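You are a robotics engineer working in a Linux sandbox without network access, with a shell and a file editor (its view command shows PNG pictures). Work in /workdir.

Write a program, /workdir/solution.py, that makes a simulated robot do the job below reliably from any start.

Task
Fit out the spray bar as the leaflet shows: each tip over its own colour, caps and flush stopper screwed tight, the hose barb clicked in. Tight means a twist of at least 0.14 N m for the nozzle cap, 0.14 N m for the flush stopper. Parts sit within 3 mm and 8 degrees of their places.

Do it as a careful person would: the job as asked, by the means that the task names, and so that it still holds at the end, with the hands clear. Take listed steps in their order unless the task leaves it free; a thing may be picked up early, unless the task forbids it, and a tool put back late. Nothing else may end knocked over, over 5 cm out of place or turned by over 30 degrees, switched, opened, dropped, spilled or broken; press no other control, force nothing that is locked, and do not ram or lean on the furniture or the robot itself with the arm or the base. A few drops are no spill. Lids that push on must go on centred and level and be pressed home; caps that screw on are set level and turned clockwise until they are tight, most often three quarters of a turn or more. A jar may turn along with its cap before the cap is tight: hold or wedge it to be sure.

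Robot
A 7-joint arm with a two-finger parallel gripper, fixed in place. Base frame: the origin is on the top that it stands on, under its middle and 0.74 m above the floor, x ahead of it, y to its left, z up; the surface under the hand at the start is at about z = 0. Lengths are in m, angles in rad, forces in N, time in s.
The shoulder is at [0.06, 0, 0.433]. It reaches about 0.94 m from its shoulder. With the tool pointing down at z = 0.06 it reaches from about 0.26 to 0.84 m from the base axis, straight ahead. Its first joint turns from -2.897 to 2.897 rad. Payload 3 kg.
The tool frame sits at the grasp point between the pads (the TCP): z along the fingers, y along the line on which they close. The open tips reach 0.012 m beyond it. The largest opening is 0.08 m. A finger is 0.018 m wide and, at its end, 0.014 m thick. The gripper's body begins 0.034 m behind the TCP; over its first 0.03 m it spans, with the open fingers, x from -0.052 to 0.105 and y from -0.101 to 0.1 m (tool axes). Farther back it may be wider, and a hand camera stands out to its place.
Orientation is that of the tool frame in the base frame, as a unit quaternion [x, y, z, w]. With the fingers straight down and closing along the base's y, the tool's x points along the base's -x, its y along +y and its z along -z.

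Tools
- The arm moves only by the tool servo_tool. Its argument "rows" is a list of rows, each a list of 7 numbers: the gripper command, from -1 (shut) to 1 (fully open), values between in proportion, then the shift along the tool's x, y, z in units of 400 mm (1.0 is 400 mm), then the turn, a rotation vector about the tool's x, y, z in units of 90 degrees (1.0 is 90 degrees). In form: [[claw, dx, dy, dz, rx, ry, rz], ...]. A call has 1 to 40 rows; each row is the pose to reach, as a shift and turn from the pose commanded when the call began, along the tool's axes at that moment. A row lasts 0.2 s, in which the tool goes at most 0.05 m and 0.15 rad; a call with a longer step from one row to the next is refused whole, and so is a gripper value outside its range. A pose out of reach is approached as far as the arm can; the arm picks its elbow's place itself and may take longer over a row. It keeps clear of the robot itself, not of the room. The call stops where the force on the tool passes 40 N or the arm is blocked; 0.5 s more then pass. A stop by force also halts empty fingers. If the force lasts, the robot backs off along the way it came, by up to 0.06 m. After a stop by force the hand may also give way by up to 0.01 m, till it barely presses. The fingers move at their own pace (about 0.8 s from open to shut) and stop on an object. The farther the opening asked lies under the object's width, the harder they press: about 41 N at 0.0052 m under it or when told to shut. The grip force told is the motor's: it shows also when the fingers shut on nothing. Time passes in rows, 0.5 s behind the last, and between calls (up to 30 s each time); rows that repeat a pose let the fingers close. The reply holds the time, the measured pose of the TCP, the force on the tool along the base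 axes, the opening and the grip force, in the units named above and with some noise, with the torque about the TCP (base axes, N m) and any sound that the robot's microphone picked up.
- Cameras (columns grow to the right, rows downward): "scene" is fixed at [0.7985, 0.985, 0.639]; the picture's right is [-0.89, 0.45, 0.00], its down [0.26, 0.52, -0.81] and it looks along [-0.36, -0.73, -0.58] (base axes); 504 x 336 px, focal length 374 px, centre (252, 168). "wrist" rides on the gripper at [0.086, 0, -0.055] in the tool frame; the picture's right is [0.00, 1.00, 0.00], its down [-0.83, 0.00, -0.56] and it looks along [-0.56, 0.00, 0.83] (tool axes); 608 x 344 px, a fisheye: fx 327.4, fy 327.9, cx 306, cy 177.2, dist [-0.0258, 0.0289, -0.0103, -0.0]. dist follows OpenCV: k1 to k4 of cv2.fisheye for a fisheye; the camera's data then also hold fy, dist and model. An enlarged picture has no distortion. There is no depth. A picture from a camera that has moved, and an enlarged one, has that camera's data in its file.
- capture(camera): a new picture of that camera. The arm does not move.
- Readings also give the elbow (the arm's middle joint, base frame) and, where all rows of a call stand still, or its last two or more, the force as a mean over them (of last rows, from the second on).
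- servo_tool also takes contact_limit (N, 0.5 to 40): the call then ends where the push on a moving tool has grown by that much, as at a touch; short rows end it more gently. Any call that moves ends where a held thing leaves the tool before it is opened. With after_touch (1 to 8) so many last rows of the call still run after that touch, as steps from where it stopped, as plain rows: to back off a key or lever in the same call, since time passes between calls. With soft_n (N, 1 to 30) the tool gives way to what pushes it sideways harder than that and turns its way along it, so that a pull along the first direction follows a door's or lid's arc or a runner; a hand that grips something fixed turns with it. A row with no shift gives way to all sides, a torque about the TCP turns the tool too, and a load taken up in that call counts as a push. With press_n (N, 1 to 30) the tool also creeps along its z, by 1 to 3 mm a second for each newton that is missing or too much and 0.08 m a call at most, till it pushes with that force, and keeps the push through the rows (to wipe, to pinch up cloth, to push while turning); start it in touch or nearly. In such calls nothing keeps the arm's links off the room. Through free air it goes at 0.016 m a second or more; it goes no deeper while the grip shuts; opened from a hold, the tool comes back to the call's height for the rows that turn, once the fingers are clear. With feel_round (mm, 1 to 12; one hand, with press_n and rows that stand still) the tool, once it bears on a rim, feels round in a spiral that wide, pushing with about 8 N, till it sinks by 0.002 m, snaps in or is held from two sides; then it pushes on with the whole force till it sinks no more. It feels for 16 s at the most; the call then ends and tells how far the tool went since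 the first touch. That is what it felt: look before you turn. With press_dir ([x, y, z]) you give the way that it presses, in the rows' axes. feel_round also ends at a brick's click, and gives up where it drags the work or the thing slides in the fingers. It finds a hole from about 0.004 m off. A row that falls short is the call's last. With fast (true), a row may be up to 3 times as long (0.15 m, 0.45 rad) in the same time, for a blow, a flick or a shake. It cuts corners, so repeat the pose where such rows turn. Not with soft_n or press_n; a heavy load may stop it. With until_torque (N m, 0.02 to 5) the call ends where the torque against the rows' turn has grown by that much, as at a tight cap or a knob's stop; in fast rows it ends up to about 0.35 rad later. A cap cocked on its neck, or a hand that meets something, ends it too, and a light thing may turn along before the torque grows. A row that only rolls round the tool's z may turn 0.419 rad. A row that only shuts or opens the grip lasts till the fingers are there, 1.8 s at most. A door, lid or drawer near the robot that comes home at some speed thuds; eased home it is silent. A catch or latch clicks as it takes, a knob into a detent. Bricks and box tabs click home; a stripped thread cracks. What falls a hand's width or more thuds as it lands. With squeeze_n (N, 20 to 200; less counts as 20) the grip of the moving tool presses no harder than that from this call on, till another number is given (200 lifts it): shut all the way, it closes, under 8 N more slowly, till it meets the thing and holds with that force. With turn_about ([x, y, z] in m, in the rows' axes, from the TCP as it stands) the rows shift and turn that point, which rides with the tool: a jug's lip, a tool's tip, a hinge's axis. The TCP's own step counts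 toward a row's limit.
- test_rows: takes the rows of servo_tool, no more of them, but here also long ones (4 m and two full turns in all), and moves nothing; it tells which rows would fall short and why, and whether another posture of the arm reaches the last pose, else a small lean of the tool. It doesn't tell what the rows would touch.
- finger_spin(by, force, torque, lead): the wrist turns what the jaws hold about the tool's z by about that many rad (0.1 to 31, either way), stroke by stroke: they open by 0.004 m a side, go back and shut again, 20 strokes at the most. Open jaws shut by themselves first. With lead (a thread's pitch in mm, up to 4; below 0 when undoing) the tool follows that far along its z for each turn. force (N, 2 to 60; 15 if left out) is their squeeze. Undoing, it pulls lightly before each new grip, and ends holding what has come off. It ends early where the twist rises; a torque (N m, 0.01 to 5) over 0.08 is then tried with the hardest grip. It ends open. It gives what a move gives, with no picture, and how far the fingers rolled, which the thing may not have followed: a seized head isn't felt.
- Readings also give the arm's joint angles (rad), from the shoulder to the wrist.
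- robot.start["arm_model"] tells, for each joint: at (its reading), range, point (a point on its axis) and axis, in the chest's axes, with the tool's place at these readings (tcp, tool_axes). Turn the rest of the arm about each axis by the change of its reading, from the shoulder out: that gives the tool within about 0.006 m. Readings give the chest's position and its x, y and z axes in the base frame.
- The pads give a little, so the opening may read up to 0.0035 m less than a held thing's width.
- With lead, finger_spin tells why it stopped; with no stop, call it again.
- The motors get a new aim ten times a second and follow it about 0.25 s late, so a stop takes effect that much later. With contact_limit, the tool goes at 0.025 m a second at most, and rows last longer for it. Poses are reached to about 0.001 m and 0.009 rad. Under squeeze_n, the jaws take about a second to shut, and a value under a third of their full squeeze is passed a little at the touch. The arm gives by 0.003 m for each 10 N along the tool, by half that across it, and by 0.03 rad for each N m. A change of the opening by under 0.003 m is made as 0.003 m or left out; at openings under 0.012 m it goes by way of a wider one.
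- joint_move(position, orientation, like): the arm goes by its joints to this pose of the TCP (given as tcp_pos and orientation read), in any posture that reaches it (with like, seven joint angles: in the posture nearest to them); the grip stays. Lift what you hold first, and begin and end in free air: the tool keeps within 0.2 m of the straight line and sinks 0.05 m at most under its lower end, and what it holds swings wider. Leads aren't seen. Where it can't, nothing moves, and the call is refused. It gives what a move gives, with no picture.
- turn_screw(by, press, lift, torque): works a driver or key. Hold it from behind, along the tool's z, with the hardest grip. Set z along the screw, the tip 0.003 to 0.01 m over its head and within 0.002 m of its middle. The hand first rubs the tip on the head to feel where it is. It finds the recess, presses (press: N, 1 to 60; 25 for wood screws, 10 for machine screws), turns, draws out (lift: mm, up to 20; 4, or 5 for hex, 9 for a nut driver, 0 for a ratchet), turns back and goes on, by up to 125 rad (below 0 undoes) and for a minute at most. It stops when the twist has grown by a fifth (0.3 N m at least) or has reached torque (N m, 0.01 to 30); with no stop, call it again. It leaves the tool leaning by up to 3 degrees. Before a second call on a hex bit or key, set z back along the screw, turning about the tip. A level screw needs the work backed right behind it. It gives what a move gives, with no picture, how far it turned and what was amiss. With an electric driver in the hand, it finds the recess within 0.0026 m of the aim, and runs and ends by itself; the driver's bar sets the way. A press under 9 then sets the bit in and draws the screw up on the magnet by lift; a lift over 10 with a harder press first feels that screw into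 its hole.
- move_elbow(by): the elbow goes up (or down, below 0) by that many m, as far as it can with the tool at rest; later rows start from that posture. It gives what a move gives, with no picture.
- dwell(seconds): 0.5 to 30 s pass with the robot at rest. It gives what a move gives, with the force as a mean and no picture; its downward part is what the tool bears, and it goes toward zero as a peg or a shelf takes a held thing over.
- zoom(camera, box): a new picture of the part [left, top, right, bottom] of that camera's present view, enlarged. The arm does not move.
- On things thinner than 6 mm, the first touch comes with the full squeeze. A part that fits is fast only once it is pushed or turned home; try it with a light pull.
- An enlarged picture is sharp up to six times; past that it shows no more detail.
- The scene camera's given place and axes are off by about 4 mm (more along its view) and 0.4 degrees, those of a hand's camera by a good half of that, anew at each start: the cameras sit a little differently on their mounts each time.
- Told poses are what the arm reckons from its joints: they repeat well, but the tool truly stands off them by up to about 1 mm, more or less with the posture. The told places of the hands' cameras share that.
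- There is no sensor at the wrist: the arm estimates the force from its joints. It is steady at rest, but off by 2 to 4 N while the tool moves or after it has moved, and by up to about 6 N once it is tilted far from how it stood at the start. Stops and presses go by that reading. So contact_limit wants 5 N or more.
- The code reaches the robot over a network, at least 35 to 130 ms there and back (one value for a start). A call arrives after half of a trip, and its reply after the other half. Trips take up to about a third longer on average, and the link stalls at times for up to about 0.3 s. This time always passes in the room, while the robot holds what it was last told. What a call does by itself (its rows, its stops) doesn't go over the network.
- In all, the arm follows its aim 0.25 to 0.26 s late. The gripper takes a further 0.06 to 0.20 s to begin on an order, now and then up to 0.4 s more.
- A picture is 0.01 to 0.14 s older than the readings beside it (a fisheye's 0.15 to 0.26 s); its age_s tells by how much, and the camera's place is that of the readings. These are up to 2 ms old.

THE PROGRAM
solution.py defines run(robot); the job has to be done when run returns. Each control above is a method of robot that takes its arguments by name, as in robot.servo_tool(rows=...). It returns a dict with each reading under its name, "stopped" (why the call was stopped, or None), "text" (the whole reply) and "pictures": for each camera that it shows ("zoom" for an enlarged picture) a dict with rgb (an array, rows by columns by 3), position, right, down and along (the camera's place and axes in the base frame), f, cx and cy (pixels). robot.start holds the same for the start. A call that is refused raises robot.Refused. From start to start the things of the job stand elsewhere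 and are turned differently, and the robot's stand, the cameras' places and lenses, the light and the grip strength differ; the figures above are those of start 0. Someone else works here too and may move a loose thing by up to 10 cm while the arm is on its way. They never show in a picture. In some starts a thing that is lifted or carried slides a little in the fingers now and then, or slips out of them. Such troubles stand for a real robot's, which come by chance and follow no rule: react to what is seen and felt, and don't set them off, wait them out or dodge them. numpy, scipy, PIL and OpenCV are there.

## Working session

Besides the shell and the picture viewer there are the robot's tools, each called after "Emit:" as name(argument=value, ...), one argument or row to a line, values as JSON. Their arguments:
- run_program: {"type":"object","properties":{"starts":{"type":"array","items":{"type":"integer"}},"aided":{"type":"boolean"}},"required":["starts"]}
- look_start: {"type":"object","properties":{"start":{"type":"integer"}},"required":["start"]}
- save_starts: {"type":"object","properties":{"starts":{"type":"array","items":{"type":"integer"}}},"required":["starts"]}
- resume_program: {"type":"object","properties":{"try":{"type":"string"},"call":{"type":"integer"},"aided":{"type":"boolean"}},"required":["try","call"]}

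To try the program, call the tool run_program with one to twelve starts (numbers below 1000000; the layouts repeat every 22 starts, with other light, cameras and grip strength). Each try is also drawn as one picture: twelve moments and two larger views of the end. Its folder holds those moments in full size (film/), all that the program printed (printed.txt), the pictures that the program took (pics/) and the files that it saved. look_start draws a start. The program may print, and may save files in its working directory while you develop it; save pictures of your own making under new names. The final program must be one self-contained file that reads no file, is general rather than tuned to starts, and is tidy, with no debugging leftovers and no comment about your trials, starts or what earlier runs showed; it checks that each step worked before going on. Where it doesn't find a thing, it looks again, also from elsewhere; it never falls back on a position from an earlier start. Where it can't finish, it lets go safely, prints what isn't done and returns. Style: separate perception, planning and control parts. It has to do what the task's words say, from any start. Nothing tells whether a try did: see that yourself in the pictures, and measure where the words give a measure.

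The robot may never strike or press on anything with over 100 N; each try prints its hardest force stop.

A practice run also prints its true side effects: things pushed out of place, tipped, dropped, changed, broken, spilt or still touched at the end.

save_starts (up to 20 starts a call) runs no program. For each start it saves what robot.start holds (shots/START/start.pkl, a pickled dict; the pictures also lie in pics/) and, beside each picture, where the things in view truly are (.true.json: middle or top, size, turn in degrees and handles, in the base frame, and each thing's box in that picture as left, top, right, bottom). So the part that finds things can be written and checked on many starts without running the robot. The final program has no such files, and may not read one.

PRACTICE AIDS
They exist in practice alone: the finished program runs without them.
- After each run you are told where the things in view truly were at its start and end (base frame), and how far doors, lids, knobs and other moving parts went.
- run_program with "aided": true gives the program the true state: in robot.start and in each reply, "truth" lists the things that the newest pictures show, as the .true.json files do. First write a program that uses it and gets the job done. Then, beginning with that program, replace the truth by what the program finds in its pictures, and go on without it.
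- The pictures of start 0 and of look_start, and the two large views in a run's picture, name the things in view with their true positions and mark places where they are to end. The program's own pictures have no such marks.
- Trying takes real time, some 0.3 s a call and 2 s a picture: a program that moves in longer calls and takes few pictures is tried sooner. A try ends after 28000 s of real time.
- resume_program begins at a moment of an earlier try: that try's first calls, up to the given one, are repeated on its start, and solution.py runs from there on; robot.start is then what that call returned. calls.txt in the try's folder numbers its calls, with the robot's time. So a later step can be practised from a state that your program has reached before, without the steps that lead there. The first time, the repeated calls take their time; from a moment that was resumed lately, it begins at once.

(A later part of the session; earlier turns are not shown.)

Emit:
run_program(
  starts=[254,255,256,257,258,259,260,261],
  aided=true,
)

```text
start 254: the program ran to its end; ended at 2130 s after 1034 calls; force stops 0; side effects: none; picture: runs/053_start254/film.png
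truly, at the start (base frame, m): nozzle strainer middle [0.474, -0.673, 0.022], turned -43.0 degrees; rubber seal middle [0.548, -0.682, 0.017], turned 135.0 degrees; green nozzle tip middle [0.088, -0.23, 0.008], turned 28.0 degrees; nozzle strainer middle [0.303, -0.576, 0.017], turned -64.0 degrees; rubber seal middle [0.513, -0.647, 0.017], turned 135.0 degrees; purple nozzle tip middle [-0.122, -0.252, 0.008], turned 100.0 degrees; nozzle strainer middle [0.546, -0.46, 0.017], turned -143.0 degrees; rubber seal middle [0.478, -0.611, 0.017], turned 135.0 degrees; yellow nozzle tip middle [0.098, -0.277, 0.008], turned 47.0 degrees; nozzle cap middle [0.251, -0.224, 0.01], turned 170.0 degrees; nozzle cap middle [0.142, -0.39, 0.01], turned -38.0 degrees; nozzle cap middle [-0.009, -0.332, 0.01], turned 118.0 degrees; hose barb middle [0.256, -0.468, 0.009], turned -79.0 degrees; flush stopper middle [0.259, -0.384, 0.008], turned 53.0 degrees; orange nozzle tip middle [0.016, -0.249, 0.019], turned 135.0 degrees
truly, at the end (base frame, m): green nozzle tip middle [0.088, -0.23, 0.008], turned 28.0 degrees; purple nozzle tip middle [0.273, -0.435, 0.09], turned 141.0 degrees; nozzle strainer middle [0.336, -0.498, 0.071], turned -75.0 degrees; rubber seal middle [0.271, -0.728, 0.002], turned 120.0 degrees; yellow nozzle tip middle [0.209, -0.371, 0.09], turned 89.0 degrees; nozzle cap middle [0.272, -0.435, 0.078], turned 45.0 degrees; nozzle cap middle [0.142, -0.39, 0.01], turned -38.0 degrees; nozzle cap middle [0.209, -0.371, 0.078], turned 136.0 degrees; hose barb middle [0.391, -0.554, 0.071], turned 1.0 degrees; flush stopper middle [0.154, -0.316, 0.067], turned -75.0 degrees; orange nozzle tip middle [0.016, -0.249, 0.019], turned 135.0 degrees;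 leaflet middle [0.149, -0.748, 0.133], turned 133.0 degrees
FAIL seal third nozzle too many tries
The spray bar is fitted out.
real 2700 s views 229

start 255: the program ran to its end; ended at 2031 s after 1080 calls; force stops 0; side effects: none; picture: runs/053_start255/film.png
truly, at the start (base frame, m): nozzle strainer middle [0.862, -0.213, 0.017], turned 60.0 degrees; green nozzle tip middle [0.216, -0.178, 0.008], turned 91.0 degrees; nozzle strainer middle [0.489, -0.153, 0.017], turned -69.0 degrees; purple nozzle tip middle [0.298, -0.134, 0.008], turned -54.0 degrees; nozzle strainer middle [0.442, -0.337, 0.022], turned -104.0 degrees; yellow nozzle tip middle [0.336, -0.251, 0.008], turned 176.0 degrees; nozzle cap middle [0.208, -0.296, 0.01], turned -61.0 degrees; nozzle cap middle [0.29, -0.353, 0.01], turned -42.0 degrees; nozzle cap middle [0.16, -0.39, 0.01], turned -60.0 degrees; hose barb middle [0.289, -0.264, 0.009], turned -91.0 degrees; flush stopper middle [0.425, -0.176, 0.008], turned -107.0 degrees; orange nozzle tip middle [0.087, -0.265, 0.019], turned 180.0 degrees
truly, at the end (base frame, m): purple nozzle tip middle [0.4, -0.215, 0.09], turned -37.0 degrees; yellow nozzle tip middle [0.31, -0.215, 0.09], turned -173.0 degrees; nozzle cap middle [0.31, -0.215, 0.078], turned -30.0 degrees; nozzle cap middle [0.49, -0.215, 0.078], turned -30.0 degrees; nozzle cap middle [0.4, -0.215, 0.078], turned -43.0 degrees; hose barb middle [0.568, -0.215, 0.071], turned -75.0 degrees; flush stopper middle [0.232, -0.215, 0.067], turned -15.0 degrees; orange nozzle tip middle [0.087, -0.265, 0.019], turned 180.0 degrees; leaflet middle [0.5, -0.546, 0.133], turned -179.0 degrees
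The spray bar is fitted out.
real 2627 s views 224

start 256: the program ran to its end; ended at 1864 s after 1001 calls; force stops 0; side effects: none; picture: runs/053_start256/film.png
truly, at the start (base frame, m): nozzle strainer middle [0.75, 0.306, 0.017], turned -142.0 degrees; rubber seal middle [0.647, 0.583, 0.017], turned -135.0 degrees; green nozzle tip middle [0.445, 0.175, 0.008], turned 7.0 degrees; nozzle strainer middle [0.677, 0.364, 0.017], turned 133.0 degrees; rubber seal middle [0.612, 0.548, 0.017], turned -135.0 degrees; purple nozzle tip middle [0.189, -0.074, 0.008], turned 89.0 degrees; nozzle strainer middle [0.594, 0.265, 0.017], turned 134.0 degrees; rubber seal middle [0.576, 0.513, 0.017], turned -135.0 degrees; yellow nozzle tip middle [0.392, 0.044, 0.008], turned 37.0 degrees; nozzle cap middle [0.216, 0.288, 0.01], turned 131.0 degrees; nozzle cap middle [0.306, 0.019, 0.01], turned 112.0 degrees; nozzle cap middle [0.234, 0.209, 0.01], turned 30.0 degrees; hose barb middle [0.291, 0.314, 0.009], turned 85.0 degrees; flush stopper middle [0.386, 0.478, 0.008], turned -127.0 degrees; leaflet middle [0.588, 0.057, 0.133], turned -133.0 degrees; orange nozzle tip middle [0.214, 0.051, 0.019], turned -135.0 degrees
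truly, at the end (base frame, m): green nozzle tip middle [0.463, 0.371, 0.09], turned 82.0 degrees; purple nozzle tip middle [0.4, 0.307, 0.09], turned 75.0 degrees; yellow nozzle tip middle [0.336, 0.244, 0.09], turned -129.0 degrees; nozzle cap middle [0.4, 0.308, 0.078], turned 105.0 degrees; nozzle cap middle [0.463, 0.371, 0.078], turned 150.0 degrees; nozzle cap middle [0.336, 0.244, 0.078], turned -75.0 degrees; hose barb middle [0.518, 0.426, 0.071], turned -60.0 degrees; flush stopper middle [0.281, 0.189, 0.067], turned 0.0 degrees; orange nozzle tip middle [0.214, 0.051, 0.019], turned -135.0 degrees; leaflet middle [0.588, 0.057, 0.133], turned -133.0 degrees
The spray bar is fitted out.
real 2419 s views 202

start 257: the program ran to its end; ended at 2510 s after 1323 calls; force stops 1, the hardest at 40 N; side effects: none; picture: runs/053_start257/film.png
truly, at the start (base frame, m): nozzle strainer middle [0.644, 0.207, 0.017], turned 57.0 degrees; rubber seal middle [0.647, 0.371, 0.017], turned -135.0 degrees; green nozzle tip middle [0.373, -0.084, 0.008], turned -111.0 degrees; nozzle strainer middle [0.573, 0.219, 0.017], turned -59.0 degrees; rubber seal middle [0.612, 0.336, 0.017], turned -135.0 degrees; purple nozzle tip middle [0.294, -0.248, 0.008], turned 134.0 degrees; nozzle strainer middle [0.746, 0.407, 0.017], turned 5.0 degrees; rubber seal middle [0.576, 0.3, 0.017], turned -135.0 degrees; yellow nozzle tip middle [0.42, 0.055, 0.008], turned -92.0 degrees; nozzle cap middle [0.24, 0.157, 0.01], turned -11.0 degrees; nozzle cap middle [0.173, -0.277, 0.01], turned -80.0 degrees; nozzle cap middle [0.315, -0.105, 0.01], turned 104.0 degrees; hose barb middle [0.427, 0.373, 0.009], turned -82.0 degrees; flush stopper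 middle [0.363, 0.168, 0.008], turned 168.0 degrees; leaflet middle [0.576, -0.083, 0.133], turned -136.0 degrees
truly, at the end (base frame, m): green nozzle tip middle [0.463, 0.16, 0.09], turned -22.0 degrees; purple nozzle tip middle [0.4, 0.096, 0.09], turned -165.0 degrees; yellow nozzle tip middle [0.336, 0.031, 0.09], turned -60.0 degrees; nozzle cap middle [0.336, 0.032, 0.078], turned -32.0 degrees; nozzle cap middle [0.463, 0.159, 0.078], turned -59.0 degrees; nozzle cap middle [0.4, 0.095, 0.078], turned 106.0 degrees; hose barb middle [0.518, 0.214, 0.071], turned 134.0 degrees; flush stopper middle [0.281, -0.023, 0.067], turned -165.0 degrees; orange nozzle tip middle [0.214, -0.161, 0.019], turned -135.0 degrees; leaflet middle [0.576, -0.083, 0.133], turned -136.0 degrees
The spray bar is fitted out.
real 3290 s views 283

start 258: the program ran to its end; ended at 1901 s after 1063 calls; force stops 0; side effects: none; picture: runs/053_start258/film.png
truly, at the start (base frame, m): nozzle strainer middle [0.647, 0.539, 0.017], turned -5.0 degrees; green nozzle tip middle [0.277, 0.038, 0.008], turned -162.0 degrees; nozzle strainer middle [0.741, 0.352, 0.022], turned -117.0 degrees; rubber seal middle [0.682, 0.406, 0.017], turned -135.0 degrees; purple nozzle tip middle [0.39, -0.156, 0.008], turned 100.0 degrees; nozzle strainer middle [0.614, 0.329, 0.017], turned -154.0 degrees; rubber seal middle [0.647, 0.371, 0.017], turned -135.0 degrees; yellow nozzle tip middle [0.433, 0.056, 0.008], turned -7.0 degrees; nozzle cap middle [0.464, -0.059, 0.01], turned -88.0 degrees; nozzle cap middle [0.303, 0.2, 0.01], turned -59.0 degrees; nozzle cap middle [0.311, -0.163, 0.01], turned 141.0 degrees; hose barb middle [0.244, 0.082, 0.009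], turned -62.0 degrees; flush stopper middle [0.353, -0.005, 0.008], turned -13.0 degrees
truly, at the end (base frame, m): green nozzle tip middle [0.534, 0.229, 0.09], turned 27.0 degrees; purple nozzle tip middle [0.47, 0.166, 0.09], turned 131.0 degrees; yellow nozzle tip middle [0.407, 0.102, 0.09], turned 30.0 degrees; nozzle cap middle [0.47, 0.166, 0.078], turned -75.0 degrees; nozzle cap middle [0.534, 0.23, 0.078], turned -39.0 degrees; nozzle cap middle [0.407, 0.102, 0.078], turned -173.0 degrees; hose barb middle [0.589, 0.285, 0.071], turned 59.0 degrees; flush stopper middle [0.351, 0.047, 0.067], turned 165.0 degrees; orange nozzle tip middle [0.284, -0.091, 0.019], turned -135.0 degrees; leaflet middle [0.611, -0.153, 0.133], turned -144.0 degrees
The spray bar is fitted out.
real 2579 s views 227

start 259: the program ran to its end; ended at 1827 s after 972 calls; force stops 0; side effects: none; picture: runs/053_start259/film.png
truly, at the start (base frame, m): nozzle strainer middle [0.855, 0.194, 0.017], turned 138.0 degrees; rubber seal middle [0.718, 0.442, 0.017], turned -135.0 degrees; green nozzle tip middle [0.456, 0.054, 0.008], turned 150.0 degrees; nozzle strainer middle [0.646, 0.229, 0.017], turned -58.0 degrees; rubber seal middle [0.682, 0.406, 0.017], turned -135.0 degrees; purple nozzle tip middle [0.247, -0.178, 0.008], turned -139.0 degrees; nozzle strainer middle [0.529, 0.491, 0.017], turned 117.0 degrees; rubber seal middle [0.647, 0.371, 0.017], turned -135.0 degrees; yellow nozzle tip middle [0.291, 0.09, 0.008], turned 166.0 degrees; nozzle cap middle [0.413, 0.149, 0.01], turned 44.0 degrees; nozzle cap middle [0.394, 0.019, 0.01], turned -45.0 degrees; nozzle cap middle [0.323, 0.138, 0.01], turned 84.0 degrees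; hose barb middle [0.477, 0.412, 0.009], turned -73.0 degrees; flush stopper middle [0.391, -0.088, 0.008], turned 21.0 degrees
truly, at the end (base frame, m): green nozzle tip middle [0.535, 0.23, 0.089], turned -180.0 degrees; purple nozzle tip middle [0.471, 0.165, 0.089], turned 18.0 degrees; yellow nozzle tip middle [0.407, 0.103, 0.09], turned 170.0 degrees; nozzle cap middle [0.534, 0.23, 0.078], turned 30.0 degrees; nozzle cap middle [0.47, 0.166, 0.078], turned -11.0 degrees; nozzle cap middle [0.407, 0.102, 0.078], turned 78.0 degrees; hose barb middle [0.589, 0.285, 0.071], turned 149.0 degrees; flush stopper middle [0.351, 0.047, 0.067], turned 15.0 degrees; orange nozzle tip middle [0.284, -0.091, 0.019], turned -135.0 degrees; leaflet middle [0.72, -0.067, 0.133], turned -133.0 degrees
The spray bar is fitted out.
real 2526 s views 202

start 260: the program ran to its end; ended at 1576 s after 860 calls; force stops 0; side effects: none; picture: runs/053_start260/film.png
truly, at the start (base frame, m): nozzle strainer middle [0.622, -0.103, 0.017], turned -124.0 degrees; green nozzle tip middle [0.286, -0.093, 0.008], turned 74.0 degrees; nozzle strainer middle [0.627, -0.02, 0.017], turned -58.0 degrees; purple nozzle tip middle [0.284, -0.215, 0.008], turned 20.0 degrees; nozzle strainer middle [0.815, -0.047, 0.017], turned -159.0 degrees; yellow nozzle tip middle [0.121, -0.275, 0.013], turned -125.0 degrees; nozzle cap middle [0.3, -0.384, 0.01], turned 5.0 degrees; nozzle cap middle [0.231, -0.404, 0.01], turned 77.0 degrees; nozzle cap middle [0.398, -0.379, 0.01], turned 67.0 degrees; hose barb middle [0.273, -0.163, 0.009], turned 39.0 degrees; flush stopper middle [0.431, -0.262, 0.008], turned -81.0 degrees; orange nozzle tip middle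 [0.187, -0.265, 0.019], turned 180.0 degrees; leaflet middle [0.495, -0.548, 0.133], turned 174.0 degrees; measuring jug middle [-0.02, -0.62, 0.073], turned 163.0 degrees
truly, at the end (base frame, m): purple nozzle tip middle [0.5, -0.215, 0.09], turned 174.0 degrees; yellow nozzle tip middle [0.41, -0.215, 0.09], turned -109.0 degrees; nozzle cap middle [0.5, -0.215, 0.078], turned 30.0 degrees; nozzle cap middle [0.59, -0.215, 0.078], turned 105.0 degrees; nozzle cap middle [0.41, -0.215, 0.078], turned 90.0 degrees; hose barb middle [0.668, -0.215, 0.071], turned 89.0 degrees; flush stopper middle [0.332, -0.215, 0.067], turned 180.0 degrees; orange nozzle tip middle [0.187, -0.265, 0.019], turned 180.0 degrees; leaflet middle [0.495, -0.548, 0.133], turned 174.0 degrees
The spray bar is fitted out.
real 2086 s views 180

start 261: the program ran to its end; ended at 3356 s after 1503 calls; force stops 0; side effects: none; picture: runs/053_start261/film.png
truly, at the start (base frame, m): nozzle strainer middle [0.718, 0.271, 0.017], turned -101.0 degrees; rubber seal middle [0.647, 0.442, 0.017], turned -135.0 degrees; nozzle strainer middle [0.409, 0.217, 0.017], turned -16.0 degrees; rubber seal middle [0.612, 0.407, 0.017], turned -135.0 degrees; nozzle strainer middle [0.748, 0.479, 0.017], turned -137.0 degrees; rubber seal middle [0.576, 0.371, 0.017], turned -135.0 degrees; yellow nozzle tip middle [0.402, -0.015, 0.008], turned 127.0 degrees; nozzle cap middle [0.253, 0.147, 0.01], turned 106.0 degrees; nozzle cap middle [0.299, 0.194, 0.01], turned -145.0 degrees; nozzle cap middle [0.361, 0.062, 0.01], turned -70.0 degrees; hose barb middle [0.339, -0.062, 0.009], turned -82.0 degrees; flush stopper middle [0.425, 0.126, 0.008], turned -97.0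 degrees; leaflet middle [0.675, -0.035, 0.133], turned -129.0 degrees
truly, at the end (base frame, m): yellow nozzle tip middle [0.336, 0.102, 0.09], turned -3.0 degrees; nozzle cap middle [0.4, 0.166, 0.078], turned 120.0 degrees; nozzle cap middle [0.463, 0.23, 0.078], turned -117.0 degrees; nozzle cap middle [0.336, 0.103, 0.078], turned -14.0 degrees; hose barb middle [0.518, 0.285, 0.071], turned 149.0 degrees; flush stopper middle [0.281, 0.047, 0.067], turned -165.0 degrees; orange nozzle tip middle [0.214, -0.091, 0.019], turned -135.0 degrees; leaflet middle [0.675, -0.035, 0.133], turned -129.0 degrees
The spray bar is fitted out.
real 4121 s views 306
```

```bash
cd /workdir && ls && wc -l src/*.py && for s in 254 257 261; do echo == $s; grep -E "^>> (setback|DROP|FAIL)" runs/053_start$s/trace.txt | cut -c1-170 | head -70; done
```

```text
exp
pics
runs
shots
solution.py
src
start0
tools
   107 src/a_head.py
   267 src/b_shapes.py
   274 src/c_see.py
   459 src/d_find.py
   106 src/e_kin.py
   600 src/f_plan.py
   302 src/g_arm.py
   385 src/h_job.py
    65 src/kin.py
  2565 total
== 254
>> DROP lift strainer [ 479. -672.  105.] bar frame [313. -23. 105.]
>> setback strainer, first nozzle: DROP
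>> DROP lift strainer [ 546. -459.   98.] bar frame [211. 176.  99.]
>> setback strainer, third nozzle: DROP
>> DROP route seal [ 268. -488.  195.] bar frame [ 34. -41. 195.]
>> setback seal, first nozzle: DROP
>> setback seal, third nozzle: it can't be taken so that it fits
>> setback seal, third nozzle: no free way leads there
>> setback seal, third nozzle: no free way leads there
>> setback seal, third nozzle: no free way leads there
>> setback seal, third nozzle: no free way leads there
>> setback seal, third nozzle: no free way leads there
>> setback seal, third nozzle: no free way leads there
>> FAIL seal third nozzle too many tries
>> DROP hover yellow tip [ 209. -372.  146.] bar frame [-89.  -1. 146.]
>> setback yellow tip, first nozzle: DROP
>> DROP lift purple tip [-122. -252.   79.] bar frame [-408. -149.   79.]
>> setback purple tip, middle nozzle: DROP
>> DROP hover cap [ 209. -371.  135.] bar frame [-90.   1. 136.]
>> setback cap, first nozzle: DROP
>> DROP lift hose barb [ 245. -480.   78.] bar frame [ 12. -52.  78.]
>> setback hose barb, IN: DROP
>> setback flush stopper, FLUSH: the fingers met something
>> DROP lift flush stopper [ 300. -362.   76.] bar frame [-32.  71.  76.]
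>> setback flush stopper, FLUSH: DROP
== 257
>> DROP route strainer [566. 172. 113.] bar frame [172. -64. 113.]
>> setback strainer, middle nozzle: DROP
>> setback strainer, third nozzle: the fingers missed it
>> DROP lift strainer [719. 467.  75.] bar frame [488.  36.  75.]
>> setback strainer, third nozzle: DROP
>> setback seal, first nozzle: no free way leads there
>> DROP route seal [633. 340. 136.] bar frame [338.   7. 137.]
>> setback seal, middle nozzle: DROP
>> DROP route seal [517. 209. 118.] bar frame [163.  -4. 119.]
>> setback seal, third nozzle: DROP
>> setback seal, third nozzle: it slipped out of the fingers
>> setback seal, third nozzle: it doesn't sit right
>> setback seal, third nozzle: it slipped out of the fingers
>> setback seal, third nozzle: it doesn't sit right
>> DROP route purple tip [408. -78. 197.] bar frame [-117. -130.  197.]
>> setback purple tip, middle nozzle: DROP
>> DROP route green tip [462. 152. 142.] bar frame [ 84.  -5. 143.]
>> setback green tip, third nozzle: DROP
>> setback green tip, third nozzle: it doesn't sit right
>> setback cap, middle nozzle: it slipped out of the fingers
>> DROP lift cap [ 174. -270.   79.] bar frame [-418.  -99.   80.]
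>> setback cap, third nozzle: DROP
>> DROP hover hose barb [513. 219. 117.] bar frame [168.   6. 117.]
>> setback hose barb, IN: DROP
>> DROP lift flush stopper [365. 161.  85.] bar frame [22. 70. 85.]
>> setback flush stopper, FLUSH: DROP
>> setback flush stopper, FLUSH: no free way leads there
== 261
>> DROP lift strainer [750. 481. 101.] bar frame [470. -26. 101.]
>> setback strainer, middle nozzle: DROP
>> DROP route strainer [409. 217. 117.] bar frame [ 42.  29. 117.]
>> setback strainer, third nozzle: DROP
>> setback strainer, third nozzle: it doesn't sit right
>> setback strainer, third nozzle: it can't be taken so that it fits
>> setback strainer, third nozzle: it can't be taken so that it fits
>> setback strainer, third nozzle: it can't be taken so that it fits
>> DROP route seal [336. 103. 144.] bar frame [-90.   1. 144.]
>> setback seal, first nozzle: DROP
>> DROP route seal [466. 233. 137.] bar frame [ 94.  -0. 137.]
>> setback seal, third nozzle: DROP
>> setback seal, third nozzle: it doesn't sit right
>> DROP route yellow tip [405. -13. 149.] bar frame [-123. -131.  149.]
>> setback yellow tip, first nozzle: DROP
>> DROP route purple tip [ 287. -217.   96.] bar frame [-351. -191.   96.]
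>> setback purple tip, middle nozzle: DROP
>> setback purple tip, middle nozzle: it doesn't sit right
>> DROP route cap [300. 195.  95.] bar frame [-50.  90.  95.]
>> setback cap, middle nozzle: DROP
>> DROP lift hose barb [339. -59.  76.] bar frame [-202. -117.   76.]
>> setback hose barb, IN: DROP
>> setback flush stopper, FLUSH: it slipped out of the fingers
>> DROP lift flush stopper [478. 135.  73.] bar frame [ 33. -77.  73.]
>> setback flush stopper, FLUSH: DROP
```

```bash
cd /workdir && cat src/a_head.py src/h_job.py
```

```text
"""Fit out the spray bar: strainers, seals, tips, caps, hose barb, flush stopper.

The file has four parts: shapes (what the parts and the hand look like), perception
(finding things in pictures), planning (postures, grasps and free paths) and control
(moving the arm and doing the steps of the leaflet).
"""
import collections
import contextlib
import itertools
import time
from dataclasses import dataclass, replace
from functools import cached_property

import cv2
import numpy as np
from scipy import ndimage
from scipy.optimize import least_squares
from scipy.sparse.csgraph import dijkstra
from scipy.spatial import ConvexHull, cKDTree
from scipy.spatial.transform import Rotation

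MM = 0.001
UP = np.array([0.0, 0.0, 1.0])


def unit(v):
    v = np.asarray(v, float)
    return v / np.maximum(np.linalg.norm(v, axis=-1, keepdims=True), 1e-12)


def turn(rotvec):
    return Rotation.from_rotvec(rotvec).as_matrix()


def rotvec_of(matrix):
    return Rotation.from_matrix(matrix).as_rotvec()


def wrap(angle):
    return (angle + np.pi) % (2 * np.pi) - np.pi


def heading(v):
    return float(np.arctan2(v[1], v[0]))


def flat(angle):
    return np.array([np.cos(angle), np.sin(angle), 0.0])


def angle_between(a, b):
    return float(np.arccos(np.clip(unit(a) @ unit(b), -1, 1)))


@dataclass(frozen=True, eq=False)
class Pose:
    """A rigid frame: place p and axes R (as columns)."""
    p: np.ndarray
    R: np.ndarray

    def __matmul__(self, other):
        return Pose(self.p + self.R @ other.p, self.R @ other.R)

    def inverse(self):
        return Pose(-self.R.T @ self.p, self.R.T)

    def apply(self, points):
        return np.asarray(points, float) @ self.R.T + self.p

    def local(self, points):
        return (np.asarray(points, float) - self.p) @ self.R

    def shifted(self, shift):
        return Pose(self.p + np.asarray(shift, float), self.R)

    def turned(self, rotvec, about=None):
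        about = self.p if about is None else about
        spin = turn(rotvec)
        return Pose(about + spin @ (self.p - about), spin @ self.R)

    def towards(self, other, share):
        spin = turn(share * rotvec_of(other.R @ self.R.T))
        return Pose(self.p + share * (other.p - self.p), spin @ self.R)

    def gap_to(self, other):
        return (float(np.linalg.norm(other.p - self.p)),
                float(np.linalg.norm(rotvec_of(other.R @ self.R.T))))

    @property
    def axis(self):
        return self.R[:, 2]


def line(start, goal, pace):
    """Poses that lead straight to the goal in steps of at most pace."""
    distance, angle = start.gap_to(goal)
    count = int(max(distance / pace, angle / 0.12)) + 1
    return [start.towards(goal, k / count) for k in range(1, count + 1)]


def tool_axes(yaw, pitch=0.0):
    """Fingers down. yaw leads from the camera to the fingers; pitch > 0 lowers the camera."""
    return turn(yaw * UP) @ turn([0.0, -pitch, 0.0]) @ np.diag([-1.0, 1.0, -1.0])


def tool_pose(reading):
    return Pose(np.array(reading["tcp_pos"]), Rotation.from_quat(reading["orientation"]).as_matrix())


# Where a part is tried when it doesn't go in at once: ahead and sideways of the hand.
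NUDGES = [np.zeros(3), *(radius * MM * flat(np.radians(angle)) for radius, angles in
                         ((1.1, (0, 180, 90, 270)), (2.1, (0, 180, 45, 225, 135, 315, 90, 270))) for angle in angles)]


def if_any(ways):
    """The ways as they are, or None if there are none."""
    first = next(ways, None)
    return first and itertools.chain([first], ways)


class Fitter:
    """Does the leaflet's steps, and checks each of them."""

    def __init__(self, robot):
        self.scout = Scout(robot)
        self.arm, self.site = self.scout.arm, self.scout.site

    def steps_left(self):
        tips = [TIPS[self.site.bar.paints[port]] for port in NOZZLES]
        steps = [step for kinds in ([STRAINER] * 3, [SEAL] * 3, tips, [CAP] * 3) for step in zip(kinds, NOZZLES)]
        return [(kind, port) for kind, port in steps + [(BARB, INLET), (STOPPER, FLUSH)]
                if all(thing.kind is not kind for thing in self.site.on(port))]

    def clear_bar(self):
        """Draws out the parts that lie too close to the bar to be taken, while its bare ports leave most room."""
        for _ in range(6):
            guess = next(filter(self.is_stuck, self.site.loose), None)
            if guess is None:
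                break
            with contextlib.suppress(Setback):
                thing = self.scout.examine(guess)
                if thing and self.is_stuck(thing):
                    self.shove(thing)

    def is_stuck(self, thing):
        along, across, _ = np.abs(self.site.bar.pose.local(thing.middle))
        return (along < 0.23 and across < 0.05 and any(kind is thing.kind for kind, _ in self.steps_left())
                and not if_any(self.scout.planner(thing).grasps(thing, lifting_poses(thing))))

    def work(self):
        self.clear_bar()
        setbacks, troubled = collections.Counter(), False
        while steps := self.steps_left():
            kind, port = steps[0]
            try:
                (self.recover if troubled else self.do)(kind, port)
                troubled = False
            except Setback as setback:
                print(f"{kind.name}, {port.name}: {setback}")
                setbacks[kind, port], troubled = setbacks[kind, port] + 1, True
            if setbacks[kind, port] > 12:
                raise DeadEnd(f"the {kind.name} doesn't go onto the {port.name}")

    def do(self, kind, port):
        if port not in self.site.unchecked:
            self.bring(kind, port)
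        thing = self.confirm(port)
        if kind is BARB:
            thing = self.press_home(thing, port)
        elif kind.winged:
            thing = self.screw_down(thing, port)
        del self.site.unchecked[port]
        self.site.fitted.append(thing)

    def recover(self, kind, port):
        """After a setback: lays down what is still held, or looks for what has slipped out.

        What lies loosely on the nozzles may have suffered, and is to be checked again.
        """
        seat, here = self.site.seat(kind, port), self.arm.pose.p
        if self.arm.holding:
            self.lay_down(seat)
        elif self.arm.load:
            self.arm.load = None
            if np.linalg.norm((here - seat.p)[:2]) < 0.06:
                self.site.unchecked.setdefault(port, Thing(kind, seat))
            self.scout.scan(here)
        self.site.distrust()

    def bring(self, kind, port):
        """Fetches a part and sets it on its port. One that lies awkwardly is first brought into the open."""
        seat = self.site.seat(kind, port)
        for _ in range(4):
            thing = self.scout.find(kind)
            planner = self.scout.planner(thing)
            if grasps := if_any(planner.transfers(thing, seat)):
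                self.pick(thing, grasps)
                return self.put(seat, port)
            if grasps := if_any(planner.grasps(thing, lifting_poses(thing))):
                self.pick(thing, grasps)
                self.lay_down(seat)
            else:
                self.shove(thing)
        raise Setback("it can't be taken so that it fits")

    def pick(self, thing, grasps):
        grasp = self.scout.go(grasps)
        view, others = self.scout.snap(thing.middle, 0.04), self.site.around(thing)
        now = thing
        if visible_share(view, thing, others) > 0.4:
            now = fit([view], thing, (1 * MM, 1 * MM, 0.2 * MM, 0.01, 0.01, 0.03), others=others, reach=2 * MM)
            if now.match < 0.4 or np.linalg.norm(now.middle - thing.middle) > 3 * MM:
                raise Setback("it isn't where it was")
        poses = [pose.shifted(now.middle - thing.middle) for pose in grasp.poses]
        self.site.tried.append(poses[-1])
        sink = 4.5 * MM if thing.kind is SEAL and not thing.perched else 0
        if self.arm.feel_along(poses[:-1] + [poses[-1].shifted(-sink * UP)]) > sink + 2.5 * MM:
            self.give_up(grasp, poses, "the fingers met something")
        self.close_on(thing)
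        if self.arm.gap < MM or not -4.5 * MM < self.arm.gap - grasp.shut < 2 * MM:
            self.give_up(grasp, poses, "the fingers missed it")
        tool = self.arm.pose
        self.arm.load = squared(in_hand(now, tool.shifted(tool.R[:, 1] * tool.local(poses[-1].p)[1])))
        self.leave(poses)
        if self.arm.pose.gap_to(tool)[0] < 0.015:
            self.give_up(grasp, poses, "it doesn't come away")
        self.site.forget(thing)
        self.look_in_hand()

    def give_up(self, grasp, poses, reason):
        self.arm.open(grasp.gap)
        self.leave(poses)
        raise Setback(reason)

    def close_on(self, thing):
        """A seal keeps its shape in a firm grip only while a peg fills it."""
        if thing.kind is not SEAL:
            self.arm.grip()
        elif thing.perched:
            self.arm.grip(20)
        else:
            self.arm.pinch(15 * MM)

    def shove(self, thing):
        """Brings a part that the fingers can't get round into the open, and looks where it has got to."""
        way = self.scout.go(self.scout.planner(thing).shoves(thing, heading(self.site.bar.pose.R[:, 0])))
        shift = self.drag(way) if way.note == "drag" else self.push(way) if way.note == "push" else self.nip(thing, way)
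        self.site.forget(thing)
        self.site.note(Thing(thing.kind, thing.pose.shifted(shift * [0.7, 0.7, 0]), 0.5))
        self.scout.scan(thing.middle)

    def drag(self, way):
        """Presses on a part and draws it along. Returns how far."""
        over, end, start, touch = way.poses
        self.site.tried.append(touch)
        if self.arm.feel_along(way.poses[:3], 0.003) < 3 * MM:
            self.arm.feel_along([start, touch.shifted(-4 * MM * UP)], force=5)
            self.arm.move(self.arm.pose.shifted(-2.2 * MM * UP))
            self.arm.move(self.arm.aim.shifted(end.p - start.p), 2 * MM, contact_limit=18)
        shift = self.arm.pose.p - start.p
        self.arm.move(end)
        self.arm.move(over)
        return shift

    def nip(self, thing, way):
        """Catches a bit of a part between the pads and draws it along. Returns how far."""
        over, end, start = way.poses
        self.site.tried.append(start)
        self.arm.feel_along(way.poses)
        self.close_on(thing)
        caught = self.arm.gap > MM
        self.arm.move(end, 3 * MM, contact_limit=18)
        self.arm.open(way.gap)
        self.arm.move(end)
        self.arm.move(over)
        return caught * (end.p - start.p)

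    def push(self, way):
        """Pushes a part along with a finger. Returns how far."""
        start, end = way.poses[2:]
        self.site.tried.append(start)
        if self.arm.feel_along(way.poses[:3], 0.004) < 2 * MM:
            self.arm.move(end, 2 * MM, contact_limit=12)
        shift = self.arm.pose.p - start.p
        self.leave(way.poses)
        return shift

    def leave(self, poses):
        """Goes back out along the poses, from the stretch that the hand has got to."""
        here = self.arm.pose.p
        detours = [np.linalg.norm(a.p - here) + np.linalg.norm(b.p - here) - a.gap_to(b)[0]
                   for a, b in zip(poses, poses[1:])]
        for pose in poses[np.argmin(detours)::-1]:
            if self.arm.move(pose):
                self.arm.move(pose)

    def look_in_hand(self):
        arm, load = self.arm, self.arm.load
        view = self.scout.snap(arm.pose.apply(load.middle), 1.5 * load.kind.size + 4 * MM)
        arm.load = fit_in_hand(view, load)
        arm.lost |= arm.load is load and arm.claw > -1 and is_gone(view, Thing(load.kind, view.tool @ load.pose), ())
        if not arm.holding:
            raise Setback("it slipped out of the fingers")

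    def put(self, seat, port):
        """Sets the held part on the port and lets go."""
        arm, kind = self.arm, self.arm.load.kind
        way = self.scout.go(self.scout.planner().placings(arm.load, arm.gap, seat))
        for nudge in NUDGES:
            self.look_in_hand()
            way = next(self.scout.planner().placings(arm.load, arm.gap, way.note, step=360), None)
            if way is None:
                raise Setback("it has shifted in the fingers")
            side = way.poses[0].R[:, 1]
            hover, goal = (pose.shifted(nudge[0] * np.cross(side, UP) + nudge[1] * side) for pose in way.poses)
            beyond = 0.5 * MM + (kind.heights[1] - kind.heights[2]) * MM
            arm.feel_along([hover, goal.shifted(-beyond * UP)], self.clearance(kind, port) + beyond,
                           force=15 if kind is BARB else 9)
            if arm.holding and arm.pose.apply(arm.load.pose.p)[2] < self.site.bar.level + kind.heights[0] * MM:
                self.site.unchecked[port] = Thing(kind, Pose(seat.p, way.note.R))
                return self.release(way.gap, hover)
            arm.move(hover)
        raise Setback("it doesn't go in")

    def clearance(self, kind, port):
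        """How far over its seat a part is still clear of the port and of what is on it."""
        tops = [thing.pose.apply(thing.kind.points)[:, 2].max() for thing in self.site.on(port)]
        return max([self.site.bar.mouth(port)[2], *tops]) - self.site.seat(kind, port).p[2] + 3 * MM

    def release(self, gap, hover):
        self.arm.open(gap)
        self.arm.move(hover, 0.01)

    def lay_down(self, seat):
        """Lays the held part on bare table, if it can be so that it is easy to take to the seat from there."""
        load = self.arm.load
        places = free_places(self.site, self.scout.surveys, self.arm.pose.p)[:30:3]
        way = self.scout.go(self.scout.planner().stagings(load, self.arm.gap, places, seat))
        if not self.arm.holding:
            raise Setback("it slipped out of the fingers")
        self.arm.feel_along([way.poses[0], way.poses[-1].shifted(-0.5 * MM * UP)])
        self.release(way.gap, way.poses[0])
        self.site.note(Thing(load.kind, way.note))

    def confirm(self, port):
        """The unchecked part as it sits on its port.

        If it doesn't, it counts as loose again, and so does what came out with it.
        """
        thing = self.site.unchecked[port]
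        if seated := self.check_seal(thing, port) if thing.kind is SEAL else self.check_seat(thing):
            self.site.unchecked[port] = seated
            return seated
        if is_bare(self.scout.snap(thing.middle, 0.035), self.site, port):
            self.site.fitted = [other for other in self.site.fitted if other not in self.site.on(port)]
        self.scout.scan(thing.middle)
        del self.site.unchecked[port]
        self.site.note(Thing(thing.kind, thing.pose.shifted(max(0, self.site.bar.mouth(port)[2] - thing.floor) * UP)))
        raise Setback("it doesn't sit right")

    def look_again(self, thing, views):
        views.append(self.scout.look_at(thing.middle, 0.16, 40, 0.035, views))

    def check_seat(self, thing):
        """The part as it is seen to sit where it should, or None. In doubt, it is looked at from other sides."""
        views, seated = [], None
        while not seated and len(views) < 4:
            if views or np.linalg.norm(self.arm.pose.p - thing.middle) > 0.09:
                self.look_again(thing, views)
            else:
                views.append(self.scout.snap(thing.middle, 0.035))
            seated = sits_right(views[-1], thing, self.site)
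        return seated

    def check_seal(self, seal, port):
        """The seal if it is seen from two sides to lie flat, patted down if need be; else None."""
        views, states, pats = [], [], 0
        while states != ["flat"] * 2:
            askew = "askew" in states or len(set(states)) > 1
            if states == ["missing"] * 3 or (askew and pats == 3):
                return None
            if askew:
                self.pat_down(seal)
                states, pats = [], pats + 1
            self.look_again(seal, views)
            states.append(seal_state(views[-1], seal, self.site, port))
        return seal

    def pat_down(self, seal):
        """Presses a seal that hangs askew down round the strainer's stem."""
        way = self.scout.go(self.scout.planner().pats(seal))
        self.site.tried.append(way.poses[-1])
        self.arm.feel_along([way.poses[0], way.poses[-1].shifted(-4 * MM * UP)], 0.014, 11)
        self.release(28 * MM, way.poses[0])

    def take_from_above(self, thing):
        """Lowers the upright, open hand round a part on its port. Returns the way that it came."""
        height, opening = UPRIGHT_HOLDS[thing.kind]
        yaws = heading(thing.pose.R[:, 0]) + np.radians(np.arange(0, 360, 180 if thing.kind.winged else 30))
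        poses = [Pose(thing.pose.p + height * MM * UP, tool_axes(yaw)) for yaw in yaws]
        ways = [Way([pose.shifted(0.045 * UP), pose], opening * MM, 0) for pose in poses]
        way = self.scout.go(self.scout.planner().sift(ways))
        if self.arm.feel_along(way.poses) > 2 * MM:
            self.leave(way.poses)
            raise Setback("the fingers met something")
        return way

    def screw_down(self, thing, port):
        """Turns a cap or the stopper clockwise, half a turn at a time, till it is tight.

        If it seems so before its thread is used up, that has to show again in a fresh grip.
        """
        way = self.take_from_above(thing)
        home = self.site.seat(thing.kind, port, home=True)
        pose, thread, turned, stops, tight = way.poses[-1], thing.pose.p[2] - home.p[2], 0.0, 0, False
        while not tight and turned < 9 * np.pi:
            while self.arm.posture[6] > -0.9:
                self.arm.servo([[0, 0, 0, 0, 0, -angle] for angle in np.linspace(0, np.pi, 10)[1:]])
                pose = pose.turned(np.pi * UP)
            self.arm.move(pose)
            self.arm.grip()
            angle, stopped = self.twist(press=turned == 0)
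            self.arm.open(way.gap)
            turned, stops = turned + angle, stops + 1 if stopped else 0
            sunk = min(thread, PITCH * turned / (2 * np.pi))
            tight = stops >= (1 if thread - sunk < 0.5 * MM else 2)
            pose = Pose(way.poses[-1].p - sunk * UP, pose.turned(-angle * UP).R)
        self.arm.move(pose.shifted(0.045 * UP))
        reckoned = self.site.unchecked[port] = Thing(thing.kind, thing.pose.turned(-turned * UP).shifted(-sunk * UP))
        screwed = Thing(thing.kind, Pose(home.p, reckoned.pose.R))
        seen = tight and self.check_seat(screwed)
        if not seen and not (tight and thread - sunk < 0.5 * MM):
            raise Setback("it doesn't screw down")
        return seen or screwed

    def twist(self, press):
        """Turns what the fingers hold by half a turn. Returns the angle turned and whether it has come to a stop.

        It has when the torque ends a turn, and ends the next one again at once.
        """
        turned, last_stop = 0.0, None
        while turned < np.pi - 0.05 or last_stop is not None:
            before, rest = self.arm.pose.R, np.pi - turned if last_stop is None else 0.6
            angles = np.linspace(0, rest, int(rest / (0.2 if last_stop is None else 0.05)) + 2)[1:]
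            steps = [[0, 0, angle / (2 * np.pi) * PITCH, 0, 0, angle] for angle in angles]
            stopped = self.arm.servo(steps, until_torque=0.35, **({"press_n": 5} if press else {}))
            turned += (-rotvec_of(self.arm.pose.R @ before.T)[2] + 1) % (2 * np.pi) - 1
            if stopped and "torque" not in stopped:
                break
            if stopped and last_stop is not None and turned - last_stop < 0.25:
                return last_stop, True
            last_stop = turned if stopped else None
        return turned, False

    def press_home(self, thing, port):
        """Pushes the barb straight down till it clicks and withstands a light pull."""
        way = self.take_from_above(thing)
        self.arm.grip()
        for force in (30, 34, 38):
            self.arm.move(way.poses[-1].shifted(-0.02 * UP), 0.8 * MM, contact_limit=force)
            clicked = self.arm.heard
            self.arm.move(way.poses[-1].shifted(-MM * UP), 2 * MM)
            if fast := clicked or self.arm.move(way.poses[-1].shifted(6 * MM * UP), 0.7 * MM, contact_limit=8):
                break
        self.release(way.gap, way.poses[0])
        home = Thing(BARB, self.site.seat(BARB, port, home=True))
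        if not (fast and (self.check_seat(home) or clicked)):
            raise Setback("it doesn't click home")
        return home

    def stand_clear(self):
        """Lets go of what is still held, on the table or on whatever lies under the hand, and lifts the hand."""
        if self.arm.holding:
            with contextlib.suppress(Setback):
                self.lay_down(self.site.seat(self.arm.load.kind, NOZZLES[1]))
        if self.arm.holding:
            self.arm.feel_along([self.arm.pose, self.arm.pose.shifted(-self.arm.pose.p[2] * UP)])
            self.arm.open(self.arm.gap + 8 * MM)
        self.arm.move(self.arm.pose.shifted(max(0.17 - self.arm.pose.p[2], 0) * UP), contact_limit=15)


def run(robot):
    fitter, undone = Fitter(robot), "all steps"
    try:
        fitter.scout.explore()
        undone = None
        fitter.work()
    except (Setback, DeadEnd, robot.Refused) as trouble:
        print(f"Giving up: {trouble}")
    fitter.stand_clear()
    undone = undone or ", ".join(f"{kind.name} ({port.name})" for kind, port in fitter.steps_left())
    print(f"Not done: {undone}" if undone else "The spray bar is fitted out.")
```

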